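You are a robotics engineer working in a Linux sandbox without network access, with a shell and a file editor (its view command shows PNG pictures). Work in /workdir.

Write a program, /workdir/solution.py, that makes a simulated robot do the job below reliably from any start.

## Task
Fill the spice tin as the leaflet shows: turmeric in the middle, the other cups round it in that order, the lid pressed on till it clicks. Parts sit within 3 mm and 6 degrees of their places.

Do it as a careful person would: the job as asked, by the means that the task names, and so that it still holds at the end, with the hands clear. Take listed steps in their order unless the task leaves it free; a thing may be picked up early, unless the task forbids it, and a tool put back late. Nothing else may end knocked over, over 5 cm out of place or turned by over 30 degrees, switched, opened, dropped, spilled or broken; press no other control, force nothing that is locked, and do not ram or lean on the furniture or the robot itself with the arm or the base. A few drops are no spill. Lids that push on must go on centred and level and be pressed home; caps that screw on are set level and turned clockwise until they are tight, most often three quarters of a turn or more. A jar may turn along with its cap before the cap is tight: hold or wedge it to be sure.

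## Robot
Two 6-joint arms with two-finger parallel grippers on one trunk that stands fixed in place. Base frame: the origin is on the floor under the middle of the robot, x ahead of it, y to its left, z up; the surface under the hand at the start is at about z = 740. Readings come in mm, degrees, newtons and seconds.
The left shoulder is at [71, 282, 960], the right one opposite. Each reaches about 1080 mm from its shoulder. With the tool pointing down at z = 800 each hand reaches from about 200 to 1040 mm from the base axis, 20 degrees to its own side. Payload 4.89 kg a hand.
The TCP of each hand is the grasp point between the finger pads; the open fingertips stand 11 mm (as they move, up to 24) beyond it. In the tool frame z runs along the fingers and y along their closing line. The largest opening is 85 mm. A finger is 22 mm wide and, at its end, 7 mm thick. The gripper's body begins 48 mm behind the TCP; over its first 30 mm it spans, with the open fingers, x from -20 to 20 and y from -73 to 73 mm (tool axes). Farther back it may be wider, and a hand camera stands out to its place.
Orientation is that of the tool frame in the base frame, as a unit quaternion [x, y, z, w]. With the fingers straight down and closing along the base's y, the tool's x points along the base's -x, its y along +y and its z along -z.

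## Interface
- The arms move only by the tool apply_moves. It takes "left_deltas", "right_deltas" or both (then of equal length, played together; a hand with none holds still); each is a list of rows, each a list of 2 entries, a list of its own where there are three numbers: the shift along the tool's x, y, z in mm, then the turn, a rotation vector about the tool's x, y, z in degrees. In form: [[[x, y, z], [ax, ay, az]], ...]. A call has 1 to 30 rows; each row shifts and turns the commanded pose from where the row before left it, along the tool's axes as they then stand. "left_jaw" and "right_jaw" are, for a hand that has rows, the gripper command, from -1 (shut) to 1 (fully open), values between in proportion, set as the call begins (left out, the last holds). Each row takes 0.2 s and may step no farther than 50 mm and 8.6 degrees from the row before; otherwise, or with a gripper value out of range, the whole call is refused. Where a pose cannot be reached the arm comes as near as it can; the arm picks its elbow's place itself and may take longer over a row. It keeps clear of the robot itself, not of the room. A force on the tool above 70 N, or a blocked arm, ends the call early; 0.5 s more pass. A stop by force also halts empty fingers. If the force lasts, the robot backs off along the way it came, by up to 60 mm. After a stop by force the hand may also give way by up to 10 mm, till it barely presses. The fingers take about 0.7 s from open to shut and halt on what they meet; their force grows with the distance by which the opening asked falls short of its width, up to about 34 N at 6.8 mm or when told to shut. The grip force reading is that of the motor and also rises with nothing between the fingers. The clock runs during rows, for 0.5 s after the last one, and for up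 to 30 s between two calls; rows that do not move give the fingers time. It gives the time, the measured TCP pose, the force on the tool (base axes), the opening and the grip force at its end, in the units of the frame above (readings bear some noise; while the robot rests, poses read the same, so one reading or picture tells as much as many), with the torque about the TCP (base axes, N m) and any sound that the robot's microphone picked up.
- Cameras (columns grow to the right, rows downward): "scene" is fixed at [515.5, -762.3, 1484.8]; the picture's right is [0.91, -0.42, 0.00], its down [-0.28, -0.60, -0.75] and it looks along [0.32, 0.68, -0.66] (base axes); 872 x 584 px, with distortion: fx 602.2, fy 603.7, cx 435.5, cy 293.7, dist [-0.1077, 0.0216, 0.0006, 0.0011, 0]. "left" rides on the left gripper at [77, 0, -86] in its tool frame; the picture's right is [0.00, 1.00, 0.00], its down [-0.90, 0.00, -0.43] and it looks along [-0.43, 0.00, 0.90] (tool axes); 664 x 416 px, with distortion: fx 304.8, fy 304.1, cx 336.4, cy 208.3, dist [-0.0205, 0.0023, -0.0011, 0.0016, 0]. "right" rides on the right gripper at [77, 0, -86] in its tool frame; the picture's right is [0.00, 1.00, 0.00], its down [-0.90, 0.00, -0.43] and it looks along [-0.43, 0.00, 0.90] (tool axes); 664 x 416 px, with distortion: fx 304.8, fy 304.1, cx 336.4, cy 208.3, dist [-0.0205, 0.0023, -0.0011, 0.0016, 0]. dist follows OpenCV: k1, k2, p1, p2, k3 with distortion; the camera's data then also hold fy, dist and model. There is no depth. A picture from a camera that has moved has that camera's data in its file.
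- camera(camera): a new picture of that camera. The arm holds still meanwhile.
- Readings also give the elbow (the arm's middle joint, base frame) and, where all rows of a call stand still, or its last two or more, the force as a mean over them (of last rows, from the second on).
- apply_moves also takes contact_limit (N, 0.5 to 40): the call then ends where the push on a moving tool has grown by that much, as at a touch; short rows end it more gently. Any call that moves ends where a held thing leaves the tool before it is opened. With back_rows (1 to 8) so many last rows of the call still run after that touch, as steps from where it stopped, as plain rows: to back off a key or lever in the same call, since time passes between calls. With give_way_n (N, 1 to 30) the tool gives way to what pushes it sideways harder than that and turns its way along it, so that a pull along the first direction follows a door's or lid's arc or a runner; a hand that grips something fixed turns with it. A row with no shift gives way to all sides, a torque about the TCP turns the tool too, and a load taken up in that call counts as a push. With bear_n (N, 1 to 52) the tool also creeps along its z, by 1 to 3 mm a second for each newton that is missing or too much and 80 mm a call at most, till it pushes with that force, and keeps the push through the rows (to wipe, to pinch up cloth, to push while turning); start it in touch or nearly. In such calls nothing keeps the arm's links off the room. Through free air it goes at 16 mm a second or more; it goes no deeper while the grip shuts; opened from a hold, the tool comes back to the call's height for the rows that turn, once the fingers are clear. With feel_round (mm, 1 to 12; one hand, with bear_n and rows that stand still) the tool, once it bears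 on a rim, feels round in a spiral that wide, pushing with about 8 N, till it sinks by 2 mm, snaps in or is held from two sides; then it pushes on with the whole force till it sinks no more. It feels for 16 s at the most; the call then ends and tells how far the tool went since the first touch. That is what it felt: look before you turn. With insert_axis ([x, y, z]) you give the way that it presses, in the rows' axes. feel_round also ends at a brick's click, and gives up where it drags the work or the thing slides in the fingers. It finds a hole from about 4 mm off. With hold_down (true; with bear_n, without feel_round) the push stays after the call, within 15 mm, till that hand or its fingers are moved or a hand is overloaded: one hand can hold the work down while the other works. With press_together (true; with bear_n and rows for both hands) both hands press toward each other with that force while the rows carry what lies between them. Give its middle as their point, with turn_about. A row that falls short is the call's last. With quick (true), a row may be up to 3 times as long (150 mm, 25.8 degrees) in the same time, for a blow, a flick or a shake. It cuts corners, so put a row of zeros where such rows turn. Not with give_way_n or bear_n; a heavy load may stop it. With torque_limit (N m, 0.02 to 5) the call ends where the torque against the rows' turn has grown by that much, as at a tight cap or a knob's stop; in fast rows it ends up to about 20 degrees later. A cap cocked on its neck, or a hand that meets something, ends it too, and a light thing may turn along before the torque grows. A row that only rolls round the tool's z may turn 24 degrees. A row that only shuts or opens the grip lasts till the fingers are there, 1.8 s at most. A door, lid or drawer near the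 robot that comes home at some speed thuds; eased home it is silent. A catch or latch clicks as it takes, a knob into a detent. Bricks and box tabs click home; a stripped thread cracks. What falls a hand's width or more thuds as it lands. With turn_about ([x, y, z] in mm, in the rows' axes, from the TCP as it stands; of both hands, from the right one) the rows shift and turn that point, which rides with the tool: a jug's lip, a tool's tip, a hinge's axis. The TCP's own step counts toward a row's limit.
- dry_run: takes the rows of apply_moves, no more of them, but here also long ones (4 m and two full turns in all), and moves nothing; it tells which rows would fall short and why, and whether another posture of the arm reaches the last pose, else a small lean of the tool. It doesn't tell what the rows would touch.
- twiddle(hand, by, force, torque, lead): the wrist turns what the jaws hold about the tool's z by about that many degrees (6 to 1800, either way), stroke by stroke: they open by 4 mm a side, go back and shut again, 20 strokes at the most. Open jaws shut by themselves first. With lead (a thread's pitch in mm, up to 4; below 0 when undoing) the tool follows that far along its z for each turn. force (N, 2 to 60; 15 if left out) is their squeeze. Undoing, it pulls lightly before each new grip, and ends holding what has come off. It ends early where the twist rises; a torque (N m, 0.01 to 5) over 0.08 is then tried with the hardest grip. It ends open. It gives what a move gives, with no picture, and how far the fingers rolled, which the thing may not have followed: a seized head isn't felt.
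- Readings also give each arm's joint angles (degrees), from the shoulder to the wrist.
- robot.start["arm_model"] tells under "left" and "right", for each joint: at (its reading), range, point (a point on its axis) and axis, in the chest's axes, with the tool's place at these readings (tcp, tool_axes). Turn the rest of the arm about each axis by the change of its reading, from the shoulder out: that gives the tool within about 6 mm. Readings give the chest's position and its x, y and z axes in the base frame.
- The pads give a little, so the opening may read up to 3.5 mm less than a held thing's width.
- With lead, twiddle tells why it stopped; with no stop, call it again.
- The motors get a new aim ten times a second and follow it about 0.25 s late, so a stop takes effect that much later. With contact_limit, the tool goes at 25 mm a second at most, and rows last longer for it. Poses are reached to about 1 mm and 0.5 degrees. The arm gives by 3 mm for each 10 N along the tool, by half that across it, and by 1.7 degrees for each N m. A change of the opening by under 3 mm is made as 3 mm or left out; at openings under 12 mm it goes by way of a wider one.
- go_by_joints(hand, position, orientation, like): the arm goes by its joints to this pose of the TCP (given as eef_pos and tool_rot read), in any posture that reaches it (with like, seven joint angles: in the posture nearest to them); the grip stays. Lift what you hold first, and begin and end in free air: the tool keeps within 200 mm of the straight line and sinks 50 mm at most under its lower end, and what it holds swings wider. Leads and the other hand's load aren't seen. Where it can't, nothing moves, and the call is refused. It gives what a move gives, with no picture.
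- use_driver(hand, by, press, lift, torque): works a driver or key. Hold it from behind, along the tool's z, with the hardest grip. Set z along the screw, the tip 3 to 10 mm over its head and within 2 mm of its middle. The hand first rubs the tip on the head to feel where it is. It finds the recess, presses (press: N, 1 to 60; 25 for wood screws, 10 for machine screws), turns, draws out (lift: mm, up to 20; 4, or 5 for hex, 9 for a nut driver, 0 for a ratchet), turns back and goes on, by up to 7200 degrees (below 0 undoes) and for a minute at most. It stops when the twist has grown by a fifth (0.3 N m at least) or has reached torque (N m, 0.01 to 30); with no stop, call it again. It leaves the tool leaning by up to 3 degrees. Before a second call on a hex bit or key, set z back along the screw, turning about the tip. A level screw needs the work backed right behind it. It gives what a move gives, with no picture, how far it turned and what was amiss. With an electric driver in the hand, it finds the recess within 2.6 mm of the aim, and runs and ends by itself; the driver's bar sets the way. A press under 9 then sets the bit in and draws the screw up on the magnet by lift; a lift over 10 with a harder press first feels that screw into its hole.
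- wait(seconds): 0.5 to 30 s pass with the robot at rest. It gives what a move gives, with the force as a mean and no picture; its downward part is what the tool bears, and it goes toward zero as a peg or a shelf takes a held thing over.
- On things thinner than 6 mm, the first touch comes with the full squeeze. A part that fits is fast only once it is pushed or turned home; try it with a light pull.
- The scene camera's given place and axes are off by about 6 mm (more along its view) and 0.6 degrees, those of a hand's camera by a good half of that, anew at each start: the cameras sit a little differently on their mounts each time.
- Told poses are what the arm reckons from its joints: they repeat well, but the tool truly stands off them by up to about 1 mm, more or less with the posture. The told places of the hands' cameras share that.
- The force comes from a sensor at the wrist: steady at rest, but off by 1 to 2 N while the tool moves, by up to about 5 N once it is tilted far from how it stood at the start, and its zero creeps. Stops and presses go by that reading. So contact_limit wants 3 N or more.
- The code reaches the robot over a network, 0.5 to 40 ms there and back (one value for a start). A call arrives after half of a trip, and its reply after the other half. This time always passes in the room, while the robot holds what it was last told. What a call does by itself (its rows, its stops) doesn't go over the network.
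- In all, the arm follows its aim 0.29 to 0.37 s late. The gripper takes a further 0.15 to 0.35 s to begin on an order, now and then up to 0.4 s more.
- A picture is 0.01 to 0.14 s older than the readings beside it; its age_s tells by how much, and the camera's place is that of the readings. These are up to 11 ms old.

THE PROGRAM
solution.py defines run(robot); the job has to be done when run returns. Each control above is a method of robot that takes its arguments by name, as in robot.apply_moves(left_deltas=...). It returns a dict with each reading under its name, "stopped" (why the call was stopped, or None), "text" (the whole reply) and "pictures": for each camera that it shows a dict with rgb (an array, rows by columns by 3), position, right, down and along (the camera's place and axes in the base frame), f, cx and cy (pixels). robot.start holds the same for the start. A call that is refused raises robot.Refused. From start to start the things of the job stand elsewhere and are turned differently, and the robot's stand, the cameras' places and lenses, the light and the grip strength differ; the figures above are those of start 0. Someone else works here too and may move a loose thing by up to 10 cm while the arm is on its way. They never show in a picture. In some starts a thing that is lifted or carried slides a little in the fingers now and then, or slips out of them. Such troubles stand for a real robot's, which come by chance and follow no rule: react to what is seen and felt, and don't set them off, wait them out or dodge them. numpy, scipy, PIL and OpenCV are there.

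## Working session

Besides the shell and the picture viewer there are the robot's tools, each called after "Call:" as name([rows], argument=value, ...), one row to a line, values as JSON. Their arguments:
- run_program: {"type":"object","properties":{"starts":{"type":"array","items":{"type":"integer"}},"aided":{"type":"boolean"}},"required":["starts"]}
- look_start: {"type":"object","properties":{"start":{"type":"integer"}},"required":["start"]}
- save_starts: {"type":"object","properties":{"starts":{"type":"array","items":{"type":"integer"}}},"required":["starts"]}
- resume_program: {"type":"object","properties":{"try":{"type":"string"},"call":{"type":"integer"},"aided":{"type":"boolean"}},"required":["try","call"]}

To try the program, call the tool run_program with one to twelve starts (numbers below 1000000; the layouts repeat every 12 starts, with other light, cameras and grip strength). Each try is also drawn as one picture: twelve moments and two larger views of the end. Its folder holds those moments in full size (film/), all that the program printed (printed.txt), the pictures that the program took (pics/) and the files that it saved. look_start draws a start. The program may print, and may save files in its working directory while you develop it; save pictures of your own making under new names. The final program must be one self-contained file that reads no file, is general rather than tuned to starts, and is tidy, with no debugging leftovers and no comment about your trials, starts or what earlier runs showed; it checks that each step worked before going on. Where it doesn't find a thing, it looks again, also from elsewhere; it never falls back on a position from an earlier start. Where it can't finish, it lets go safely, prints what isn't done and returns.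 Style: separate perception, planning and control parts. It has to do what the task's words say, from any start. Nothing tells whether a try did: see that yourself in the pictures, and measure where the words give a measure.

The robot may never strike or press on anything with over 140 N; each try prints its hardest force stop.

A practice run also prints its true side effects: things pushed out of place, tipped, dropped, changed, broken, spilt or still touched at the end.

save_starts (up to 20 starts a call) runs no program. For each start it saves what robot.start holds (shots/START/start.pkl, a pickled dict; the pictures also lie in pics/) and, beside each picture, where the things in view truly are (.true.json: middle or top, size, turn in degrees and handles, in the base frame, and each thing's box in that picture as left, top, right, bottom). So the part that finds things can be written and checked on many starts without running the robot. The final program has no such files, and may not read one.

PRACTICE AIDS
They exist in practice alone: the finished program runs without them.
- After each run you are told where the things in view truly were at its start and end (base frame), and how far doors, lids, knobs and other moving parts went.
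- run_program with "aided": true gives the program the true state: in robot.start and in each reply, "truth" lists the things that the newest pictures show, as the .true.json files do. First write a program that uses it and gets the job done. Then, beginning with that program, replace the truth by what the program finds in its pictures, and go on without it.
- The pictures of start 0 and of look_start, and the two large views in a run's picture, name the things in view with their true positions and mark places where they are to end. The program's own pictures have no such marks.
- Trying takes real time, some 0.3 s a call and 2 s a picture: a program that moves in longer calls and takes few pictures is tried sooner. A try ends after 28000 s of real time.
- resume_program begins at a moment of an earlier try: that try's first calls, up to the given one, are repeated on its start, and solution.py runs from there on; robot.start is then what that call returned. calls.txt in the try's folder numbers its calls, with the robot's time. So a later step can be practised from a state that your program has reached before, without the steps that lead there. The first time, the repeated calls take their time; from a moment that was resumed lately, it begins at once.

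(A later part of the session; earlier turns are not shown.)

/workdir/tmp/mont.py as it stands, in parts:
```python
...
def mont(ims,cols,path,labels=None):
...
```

View /workdir/tmp/a.png

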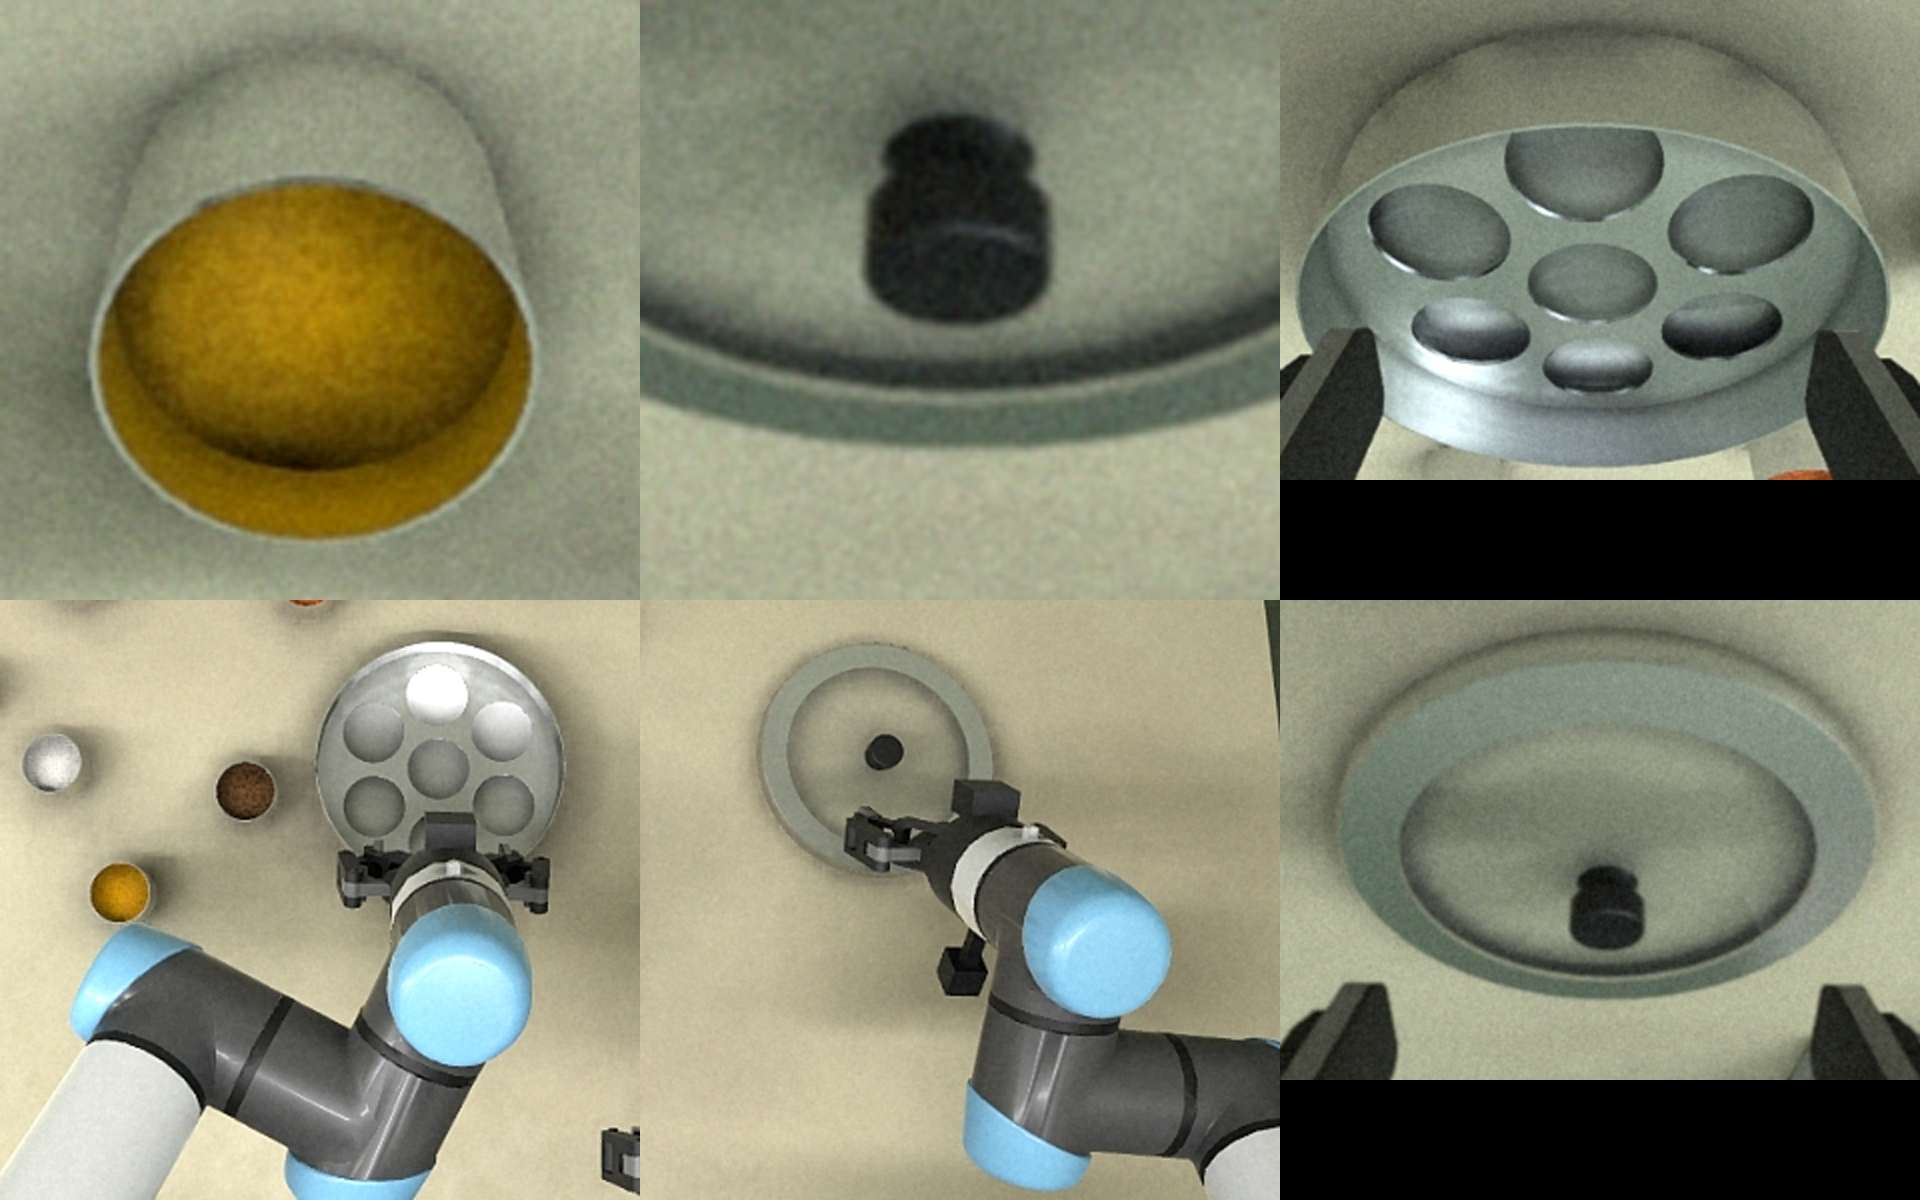

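```bash
cd /workdir; cat > tmp/geo.py <<'EOF'
import numpy as np, cv2, pickle, sys
from scipy.spatial.transform import Rotation as Rot
from scipy.optimize import least_squares
from scipy.ndimage import map_coordinates
np.set_printoptions(precision=2,suppress=True,linewidth=160)
def proj(p,P,m=np.zeros(6)):
    R=np.array([p['right'],p['down'],p['along']],float)
    q=((P-p['position'])@R.T-m[:3])@Rot.from_rotvec(np.radians(m[3:])).as_matrix()
    x=q[...,0]/q[...,2]; y=q[...,1]/q[...,2]
    k1,k2,p1,p2,k3=p['dist']
    r2=x*x+y*y; g=1+k1*r2+k2*r2**2
    xd=x*g+2*p1*x*y+p2*(r2+2*x*x); yd=y*g+p1*(r2+2*y*y)+2*p2*x*y
    return np.stack([p['f']*xd+p['cx'],p['fy']*yd+p['cy']],-1)
def circ(c,r,a): return np.stack([c[0]+r*np.cos(a),c[1]+r*np.sin(a),c[2]+0*a],-1)
def edges(p,c,r,a,m,rng):
    if 'f32' not in p: p['f32']=cv2.GaussianBlur(p['rgb'].astype(np.float32),(0,0),0.7)
    u=proj(p,circ(c,r,a),m); t=proj(p,circ(c,r,a+1e-3),m)-u; t/=np.linalg.norm(t,axis=1)[:,None]
    n=np.stack([t[:,1],-t[:,0]],1); n*=np.sign(np.sum(n*(proj(p,circ(c,r+.1,a),m)-u),1))[:,None]
    s=np.arange(-rng-1,rng+1.01,0.25)
    prof=0
    for k in(-1.5,0,1.5):
        q=(u[:,None]+s[None,:,None]*n[:,None]+k*t[:,None]).astype(np.float32)
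        prof=prof+cv2.remap(p['f32'],q[...,0],q[...,1],cv2.INTER_CUBIC)/3
    g=np.linalg.norm(prof[:,4:]-prof[:,:-4],axis=2); ss=s[2:-2]
    i=g.argmax(1); ok=(i>0)&(i<len(ss)-1)&(g.max(1)>4)&(u[:,0]>5)&(u[:,1]>5)&(u[:,0]<658)&(u[:,1]<410)&(prof.mean(2).min(1)>DARK)
    return u+ss[i][:,None]*n,n,ok
DARK=25
def bundle(views,model,x0,prior,rngs=(12,6,3,2)):
    x=np.array(x0,float)
    for rng in rngs:
        obs=[]
        for vi,p in enumerate(views):
            for ci,(c,r) in enumerate(model(x)):
                a=np.linspace(0,2*np.pi,90,endpoint=False)
                e,n,ok=edges(p,c,r,a,x[:6],rng)
                obs.append((vi,ci,a[ok],e[ok],n[ok]))
        def res(x,parts=False):
            M=model(x)
            rr=[np.sum((proj(views[vi],circ(*M[ci],a),x[:6])-e)*n,1) for vi,ci,a,e,n in obs]
            if parts: return rr
            return np.concatenate(rr+[(x-x0)/prior])
        x=least_squares(res,x,loss='cauchy',f_scale=max(0.4,rng/6)).x
        r=res(x); print(rng,x,np.median(abs(r)))
    return x
if __name__=='__main__':
    L=pickle.load(open('runs/003_start1/log.pkl','rb')); D={l[0]:l[2] for l in L}
    def tin(x):
        cx,cy,yaw,zt,pitch,rh,zr,rr=x[6:]
        a=np.radians(yaw+60*np.arange(6))
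        return [((cx,cy,zt),rh)]+[((cx+pitch*np.cos(k),cy+pitch*np.sin(k),zt),rh) for k in a]+[((cx,cy,zr),rr)]
    V=[D[k] for k in('tin900','tin830','tin_top','tin_low')]
    x=bundle(V,tin,[0]*6+[801,5,2,762,60,24.5,789,97.5],np.array([2,2,2,.3,.3,.3,5,5,5,10,5,5,1,5]),(12,8,6,4,3,2))
    m=x[:6]
    xc=bundle([D[k] for k in('cup950','cup830','cup800')],lambda x:[((x[6],x[7],x[8]),x[9])],list(m)+[691,251,778,23],np.array([.001]*6+[5,5,5,5]))
    from mont import mont
    ims=[]
    for p in V:
        im=cv2.resize(np.clip(p['rgb'][:,:,::-1]*1.5,0,255).astype(np.uint8),None,fx=2,fy=2,interpolation=cv2.INTER_CUBIC)
        for c,r in tin(x):
            for u in proj(p,circ(c,r,np.linspace(0,6.28,40)),m): cv2.circle(im,tuple(((u*2+.5)*16).astype(int)),16,(0,0,255),-1,cv2.LINE_AA,4)
        ims.append(im[:,220:1120])
    mont(ims[1::2],2,'tmp/a.png')
    V=[D[k] for k in('lid900','lid810','lid_low')]
    DARK=0
    x=bundle(V,lambda x:[((x[6],x[7],x[8]),x[9]),((x[6],x[7],x[10]),x[11]),((x[6],x[7],x[12]),x[13])],[0]*6+[907,-331,752,101,752,79,774,13],np.array([2,2,2,.3,.3,.3,1,1,5,5,5,5,1,5]),(10,6,4,3,2))
    ims=[]
    for p in V[1:]:
        im=cv2.resize(np.clip(p['rgb'][:,:,::-1]*1.5,0,255).astype(np.uint8),None,fx=2,fy=2,interpolation=cv2.INTER_CUBIC)
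        for c,r in [((x[6],x[7],x[8]),x[9]),((x[6],x[7],x[10]),x[11]),((x[6],x[7],x[12]),x[13]),((x[6],x[7],740),101.5)]:
            for u in proj(p,circ(c,r,np.linspace(0,6.28,40)),x[:6]): cv2.circle(im,tuple(((u*2+.5)*16).astype(int)),16,(0,0,255),-1,cv2.LINE_AA,4)
        ims.append(im[:,220:1120])
    mont(ims,2,'tmp/b.png')
EOF
PYTHONPATH=tmp python3 tmp/geo.py
```

```text
Traceback (most recent call last):
  File "/workdir/tmp/geo.py", line 1, in <module>
    import numpy as np, cv2, pickle, sys
ModuleNotFoundError: No module named 'cv2'
```

View /workdir/tmp/a.png

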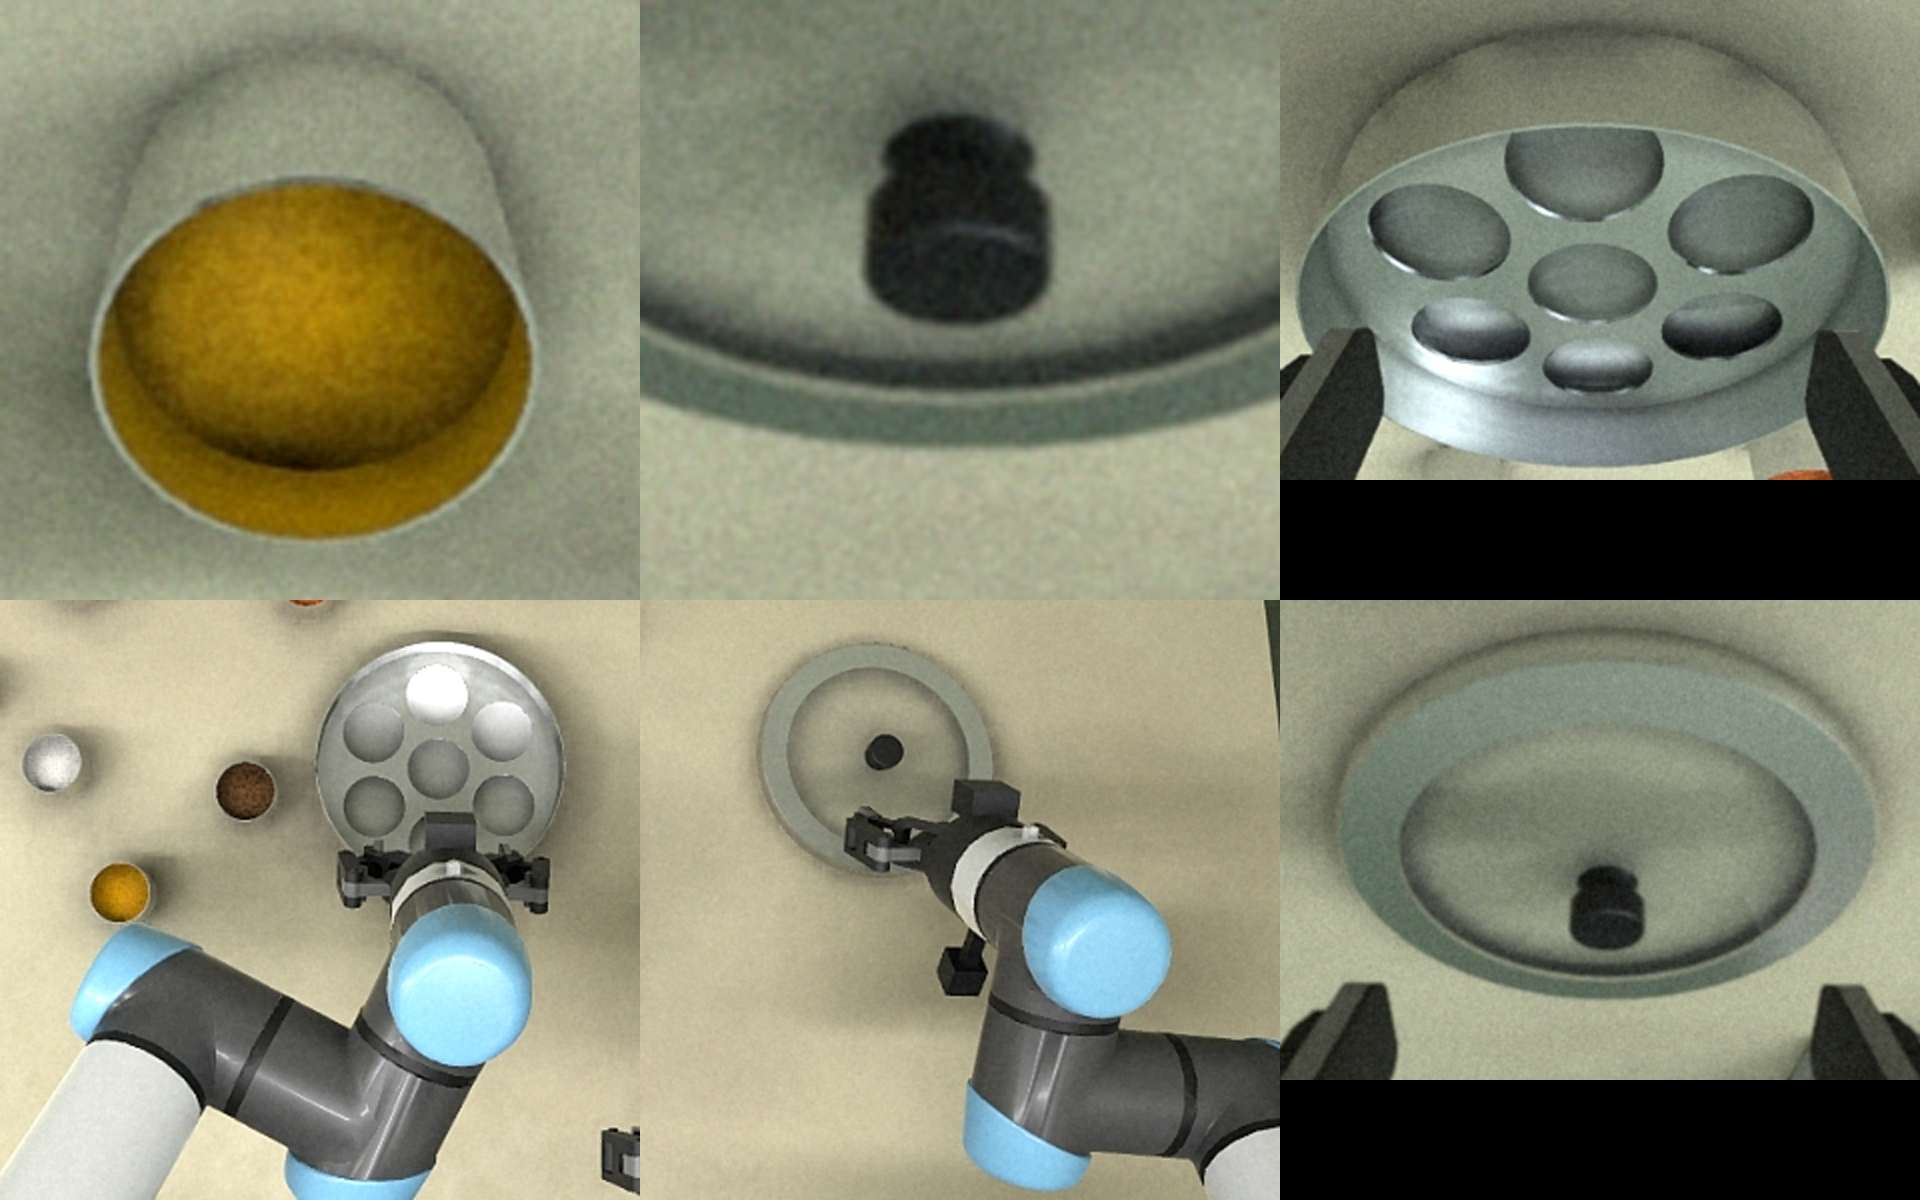

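View /workdir/tmp/b.png

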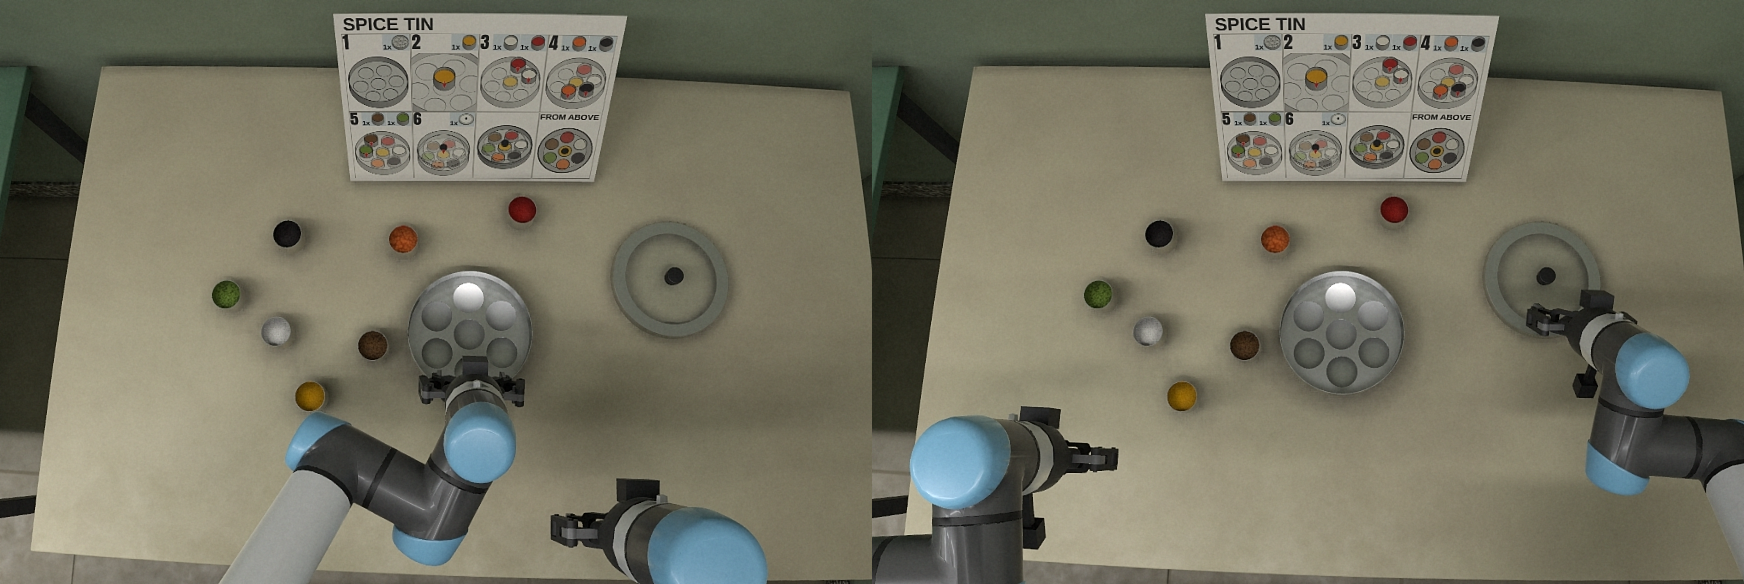

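```bash
cd /workdir; python3 tmp/geo.py
```

```text
12 [  1.08  -0.82  -0.25   0.21   0.02  -0.27 800.13   5.82   2.61 758.99  60.    24.49 789.15  96.84] 0.3344894559223987
8 [  0.68  -0.93  -0.36   0.25   0.02  -0.26 799.87   5.42   2.61 759.05  60.02  24.51 789.11  96.85] 0.28011928313441964
6 [  0.46  -1.    -0.38   0.25   0.02  -0.26 799.77   5.22   2.6  759.1   60.02  24.51 789.12  96.81] 0.25601720658449023
4 [  0.29  -1.09  -0.49   0.28   0.03  -0.25 799.58   5.07   2.6  759.17  60.02  24.52 789.06  96.82] 0.26301116789132284
3 [  0.22  -1.18  -0.47   0.27   0.03  -0.25 799.52   5.     2.6  759.18  60.02  24.53 789.01  96.8 ] 0.24597050841658885
2 [  0.24  -1.05  -0.42   0.27   0.04  -0.25 799.64   5.04   2.6  759.3   60.    24.54 789.13  96.74] 0.24519792312488267
12 [  0.24  -1.05  -0.42   0.27   0.04  -0.25 689.39 251.26 779.45  22.77] 0.15109487013085118
6 [  0.24  -1.05  -0.42   0.27   0.04  -0.25 689.28 251.25 779.66  22.73] 0.17714399877891276
3 [  0.24  -1.05  -0.42   0.27   0.04  -0.25 689.33 251.25 779.6   22.74] 0.02876760408085951
2 [  0.24  -1.05  -0.42   0.27   0.04  -0.25 689.29 251.25 779.67  22.73] 0.21732687151626007
10 [   3.05    3.62    2.85    1.59   -0.22    0.02  907.9  -331.44  748.88  100.05  751.38   75.98  773.95   13.88] 0.9875236215072603
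6 [   2.41   -3.15   -2.32    0.19    0.08   -0.35  907.04 -331.27  753.04   98.72  752.22   77.43  774.39   13.84] 0.43197545225805223
4 [   3.05   -4.18   -2.58   -0.02   -0.04   -0.19  907.16 -331.12  753.99   97.74  751.64   77.83  774.32   13.62] 0.2640984724528234
3 [   3.07   -4.21   -2.71   -0.03   -0.03   -0.14  907.12 -331.07  754.09   97.7   751.64   77.88  774.3    13.68] 0.2445815643737284
2 [   3.17   -4.23   -2.53   -0.03   -0.05   -0.11  907.21 -331.05  753.91   97.73  751.4    77.91  774.25   13.58] 0.23611807230723658
```

```bash
cd /workdir; python3 -c "
import cv2,numpy as np
a=cv2.imread('tmp/a.png');b=cv2.imread('tmp/b.png')
cv2.imwrite('tmp/c.png',np.vstack([a[:760],b[:720]]))"
```

```text
(no output)
```

View /workdir/tmp/c.png

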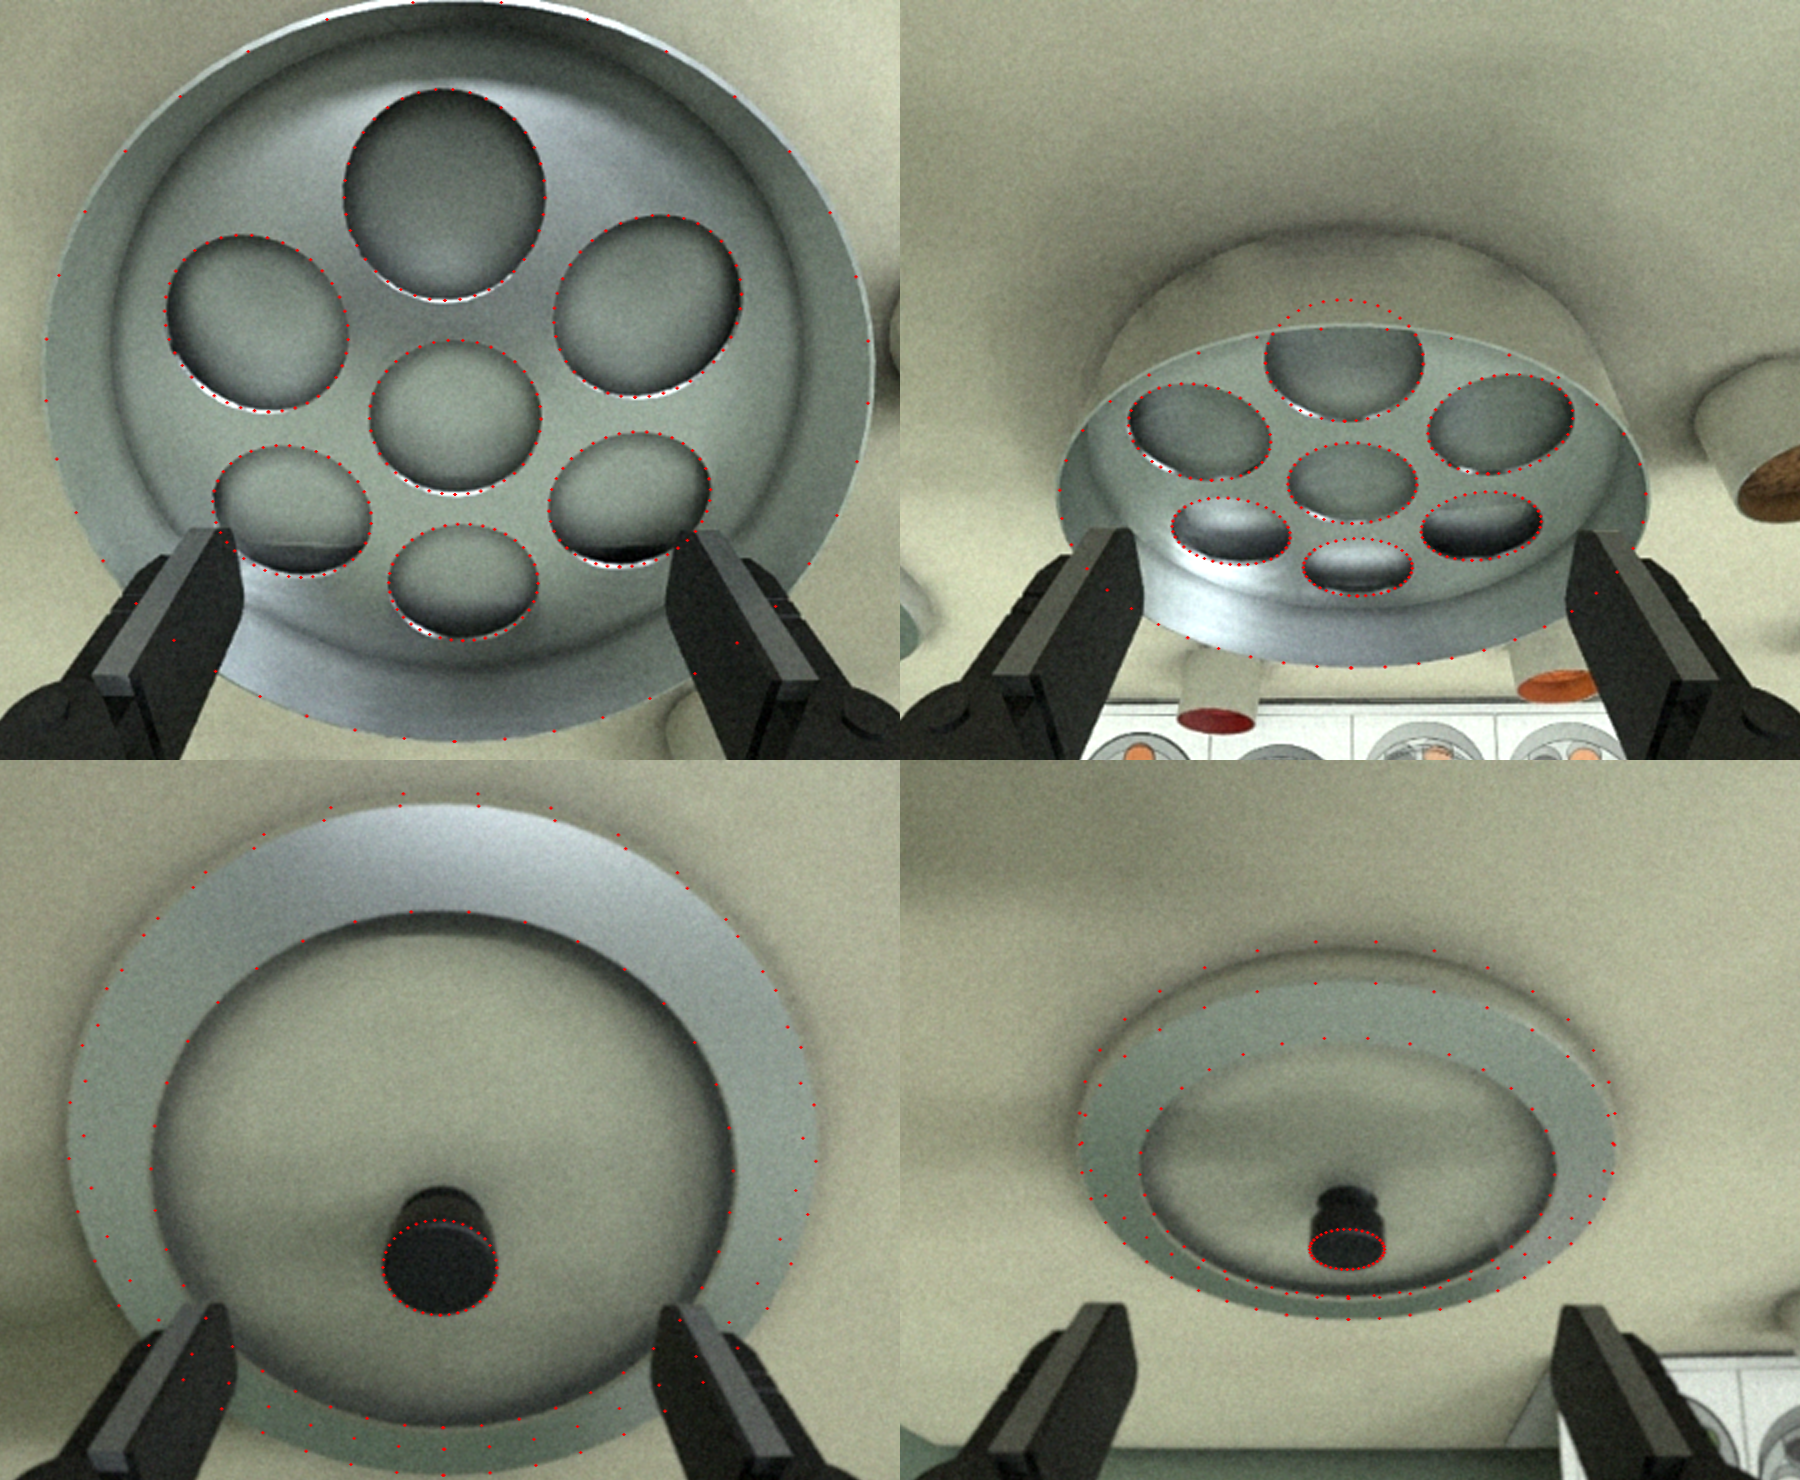

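```bash
cd /workdir; cat > exp/base.py <<'EOF'
import numpy as np, cv2, pickle, time
from scipy.spatial.transform import Rotation as Rot
np.set_printoptions(precision=2,suppress=True,linewidth=160)
def toolR(head,tilt,flip=False):
    R=Rot.from_euler('z',head,degrees=True).as_matrix()@Rot.from_euler('y',-tilt,degrees=True).as_matrix()@np.diag([-1.,1,-1])
    return R@np.diag([-1.,-1,1]) if flip else R
class X:
    def __init__(s,robot):
        s.r=robot; s.last=robot.start; s.n=0; s.log=[]
        s.cmd={h:s.pose(h) for h in('left','right')}
    def pose(s,h):
        return np.array(s.last[h+'_eef_pos'],float),Rot.from_quat(s.last[h+'_tool_rot']).as_matrix()
    def rows(s,p0,R0,p1,R1,step=45,turn=8):
        w=Rot.from_matrix(R0.T@R1).as_rotvec()
        n=int(max(1,np.ceil(np.linalg.norm(p1-p0)/step),np.ceil(np.degrees(np.linalg.norm(w))/turn)))
        out=[]
        for i in range(n):
            R=R0@Rot.from_rotvec(w*i/n).as_matrix()
            out.append([(R.T@(p1-p0)/n).tolist(),np.degrees(w/n).tolist()])
        return out
    def go(s,h,p,R=None,width=None,step=45,turn=8,still=0,q=False,tag='',**kw):
        p0,R0=s.cmd[h]; p=np.array(p,float)
        if R is None: R=R0
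        rows=s.rows(p0,R0,p,R,step,turn)+[[[0,0,0],[0,0,0]]]*still
        if width is not None: kw[h+'_jaw']=float(np.clip(width/42.5-1,-1,1))
        for i in range(0,len(rows),30):
            s.last=s.r.apply_moves(**{h+'_deltas':rows[i:i+30]},**kw)
            if s.last['stopped']: break
        s.cmd[h]=(p,R)
        if s.last['stopped']:
            d=(p-p0)/max(1e-9,np.linalg.norm(p-p0)); s.cmd[h]=(p0+d*((s.pose(h)[0]-p0)@d),R)
        if not q: s.show(h,p,R,tag)
        return s.last
    def show(s,h,p=None,R=None,tag=''):
        q,Q=s.pose(h); L=s.last
        e='' if p is None else f"e{q-p}{np.degrees(Rot.from_matrix(Q@R.T).as_rotvec())}"
        extra=[l for l in L['text'].split('\n') if not l.startswith(('left_','right_','time_s','chest','left joints','right joints'))]
        print(f"{tag} {h[0]} {q} {e} F={L[h+'_wrist_force']} M={L[h+'_moment']} w={L[h+'_grip_width']} gf={L[h+'_grasp_force']} {[e[:150] for e in extra] or ''}")
    def tr(s,*names):
        T=s.r.camera(camera='scene')['truth']
        print('   truth',[(t['name'],t['centre'],t['yaw'],t['tilt'],t['foot_top_z']) for t in T if t['name'] in names])
    def pic(s,c,name):
        r=s.r.camera(camera=c)
        s.log.append((name,c,r['pictures'][c],{k:v for k,v in s.last.items() if k not in('pictures','arm_model')},r.get('truth')))
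        pickle.dump(s.log,open('log.pkl','wb'))
        return r
EOF
cat > exp/e2.py <<'EOF'
def run(robot):
    x=X(robot); h='left'
    D=toolR(0,0)
    x.go(h,[691,251,850],D,width=70)
    for z in (830,810,830,850,830): x.go(h,[691,251,z])
    x.go(h,[691,251,830],still=3,tag='still')
    for dx in (.3,.6,.9,1.2,.9,.6,.3,0): x.go(h,[691+dx,251,830],tag='dx')
    for dx in (.4,.8,1.2,.8,.4,0): x.go(h,[691,251+dx,830],tag='dy')
    for z in (765,795,784):
        x.go(h,[691,251,z],q=True); x.go(h,[691,251,z],width=0,still=3,tag='grip'); x.pic(h,f'grip{z}')
        if z!=784: x.go(h,[691,251,z],width=60,still=3,tag='open')
    x.go(h,[691,251,850]); x.last=robot.wait(seconds=1); x.show(h,tag='weight'); x.pic(h,'held')
    x.go(h,[801,5,850]); x.pic(h,'hover850')
    x.go(h,[801,5,810]); x.pic(h,'hover810')
    for d in ((0,0),(1,0),(2,0),(3,0),(0,-1.5),(0,-3)):
        print('offset',d)
        x.go(h,[801+d[0],5+d[1],812],q=True)
        x.go(h,[801+d[0],5+d[1],807])
        x.go(h,[801+d[0],5+d[1],782],step=2,contact_limit=4,tag='ins')
        x.pic(h,f'ins{d}')
        x.tr('spice tin','turmeric cup')
        x.go(h,[801+d[0],5+d[1],812],step=10,q=True)
    x.go(h,[801,5,807])
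    x.go(h,[801,5,782],step=2,contact_limit=4,tag='ins')
    x.go(h,x.cmd[h][0],width=54,still=3); x.pic(h,'released')
    x.go(h,[801,5,850],step=10); x.pic(h,'after'); x.tr('spice tin','turmeric cup')
    x.go(h,[600,350,1000],q=True)
    h='right'
    x.go(h,[907,-331,830],D,width=60)
    x.go(h,[907,-331,781]); x.go(h,[907,-331,781],width=0,still=3,tag='knob'); x.pic(h,'knob')
    x.go(h,[907,-331,870]); x.last=robot.wait(seconds=1); x.show(h,tag='weight'); x.pic(h,'lidheld')
    x.go(h,[801,5,870]); x.pic(h,'lid870')
    x.go(h,[801,5,838]); x.pic(h,'lid838')
    for z in np.arange(833,810,-1.5):
        x.go(h,[801,5,z],still=2,tag='press')
        if x.last[h+'_wrist_force'][2]>35: break
    x.pic(h,'pressed'); x.tr('spice tin','spice tin lid')
    x.go(h,x.pose(h)[0],width=50,still=3); x.go(h,[801,5,900]); x.pic(h,'done'); x.tr('spice tin','spice tin lid')
EOF
cat exp/base.py exp/e2.py > solution.py
```

```text
(no output)
```

Call:
run_program(starts=[1], aided=true)

```text
start 1: the program ran to its end; ended at 111 s after 116 calls; force stops 0; side effects: none; picture: runs/004_start1/film.png
truly, at the start (base frame, mm): spice tin middle [801.0, 5.0, 764.0], turned -88.0 degrees; turmeric cup middle [691.0, 251.0, 759.0], turned -127.0 degrees; chilli cup middle [1008.0, -78.0, 759.0], turned -99.0 degrees; salt cup middle [792.0, 313.0, 759.0], turned 48.0 degrees; mustard cup middle [954.0, 308.0, 759.0], turned 172.0 degrees; lentil cup middle [950.0, 117.0, 759.0], turned -64.0 degrees; fennel cup middle [849.0, 400.0, 759.0], turned -162.0 degrees; cumin cup middle [775.0, 157.0, 759.0], turned 166.0 degrees; spice tin lid middle [907.0, -331.0, 757.0], turned -75.0 degrees
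truly, at the end (base frame, mm): spice tin middle [801.0, 5.0, 764.0], turned -88.0 degrees; turmeric cup middle [801.0, 5.0, 764.0], turned -126.0 degrees; chilli cup middle [1008.0, -78.0, 759.0], turned -99.0 degrees; salt cup middle [792.0, 313.0, 759.0], turned 48.0 degrees; mustard cup middle [954.0, 308.0, 759.0], turned 172.0 degrees; lentil cup middle [950.0, 117.0, 759.0], turned -64.0 degrees; fennel cup middle [849.0, 400.0, 759.0], turned -162.0 degrees; cumin cup middle [775.0, 157.0, 759.0], turned 166.0 degrees; spice tin lid middle [801.0, 5.0, 796.0], turned -76.0 degrees; leaflet middle [1165.0, 7.0, 873.0], turned -88.0 degrees
  0.2][ 0.   -0.11  0.  ] F=[-0.4, -0.4, -1.3] M=[0.07, -0.06, -0.01] w=27.6 gf=40.5 
press r [801.1   5.3 832.8] e[ 0.1  0.3 -0.2][ 0.   -0.11  0.  ] F=[-0.2, -0.2, -1.8] M=[0.03, -0.03, -0.01] w=27.6 gf=40.7 
press r [800.9   5.3 831.3] e[-0.1  0.3 -0.2][ 0.   -0.11  0.  ] F=[-0.1, -0.2, -1.5] M=[0.01, 0.0, -0.01] w=27.6 gf=41.1 
press r [800.9   5.4 829.9] e[-0.1  0.4 -0.1][0. 0. 0.] F=[0.3, 0.6, -1.7] M=[-0.08, 0.04, 0.0] w=27.6 gf=40.3 
press r [801.1   5.3 828.1] e[ 0.1  0.3 -0.4][0. 0. 0.] F=[0.2, 0.0, -1.4] M=[0.0, 0.04, 0.0] w=27.6 gf=40.6 
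press r [801.    5.2 826.7] e[ 0.   0.2 -0.3][0. 0. 0.] F=[0.0, -0.3, -1.7] M=[0.04, -0.01, -0.01] w=27.6 gf=41.0 
press r [800.9   5.  825.5] e[-0.1  0.   0. ][0. 0. 0.] F=[-0.3, -0.5, -1.8] M=[0.08, -0.05, 0.0] w=27.6 gf=41.3 
press r [801.3   5.2 823.8] e[ 0.3  0.2 -0.2][0. 0. 0.] F=[0.4, -0.2, -1.5] M=[0.03, 0.05, 0.0] w=27.6 gf=41.3 
press r [801.2   5.  822.2] e[ 0.2  0.  -0.3][0. 0. 0.] F=[-1.1, -0.3, -1.5] M=[-0.03, -0.03, 0.0] w=27.6 gf=41.0 
press r [801.    5.  821.1] e[0.  0.  0.1][ 0.   -0.11  0.  ] F=[-0.9, 0.1, -0.5] M=[-0.06, -0.05, 0.02] w=27.6 gf=40.1 
press r [801.    4.9 821.1] e[ 0.  -0.1  1.6][ 0.   -0.11  0.  ] F=[-0.2, 0.3, 2.6] M=[-0.07, 0.0, 0.01] w=27.6 gf=40.2 
press r [801.    4.9 821. ] e[ 0.  -0.1  3. ][ 0.   -0.11  0.  ] F=[-0.8, -0.1, 4.3] M=[-0.03, -0.04, -0.01] w=27.6 gf=40.4 
press r [801.1   5.  821. ] e[0.1 0.  4.5][ 0.   -0.11  0.  ] F=[-1.7, -0.1, 7.8] M=[-0.11, -0.01, 0.01] w=27.6 gf=41.4 
press r [801.1   5.  821. ] e[0.1 0.  6. ][ 0.   -0.23  0.  ] F=[-1.8, -0.6, 9.9] M=[-0.08, 0.06, 0.0] w=27.6 gf=40.6 
press r [801.2   5.  820.9] e[0.2 0.  7.4][ 0.   -0.23  0.  ] F=[-3.2, -1.4, 13.3] M=[-0.05, 0.01, 0.01] w=27.6 gf=40.7 
press r [801.2   5.1 820.9] e[0.2 0.1 8.9][ 0.   -0.23  0.  ] F=[-3.6, -1.4, 15.0] M=[-0.09, 0.05, 0.01] w=27.6 gf=40.2 
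press r [800.9   5.  819.9] e[-0.1  0.   9.4][ 0.   -0.23  0.  ] F=[-6.2, -2.7, 17.0] M=[-0.09, 0.13, 0.03] w=27.6 gf=40.7 ['heard: snap']
   truth [('spice tin', [801.0, 5.0, 764.0], -88.0, 0, [740.0, 789.0]), ('spice tin lid', [801.0, 5.0, 796.0], -76.0, 0, [779.0, 813.0])]
 r [801.    4.9 819.9] e[ 0.1 -0.1  0. ][0.   0.11 0.  ] F=[0.2, 0.0, 0.2] M=[0.01, 0.03, -0.01] w=50.4 gf=0.0 
 r [801.4   4.9 899.4] e[ 0.4 -0.1 -0.6][0.   0.11 0.  ] F=[0.1, -0.4, -0.3] M=[0.06, 0.01, 0.0] w=50.4 gf=0.0 
   truth [('spice tin', [801.0, 5.0, 764.0], -88.0, 0, [740.0, 789.0]), ('spice tin lid', [801.0, 5.0, 796.0], -76.0, 0, [779.0, 813.0])]
```

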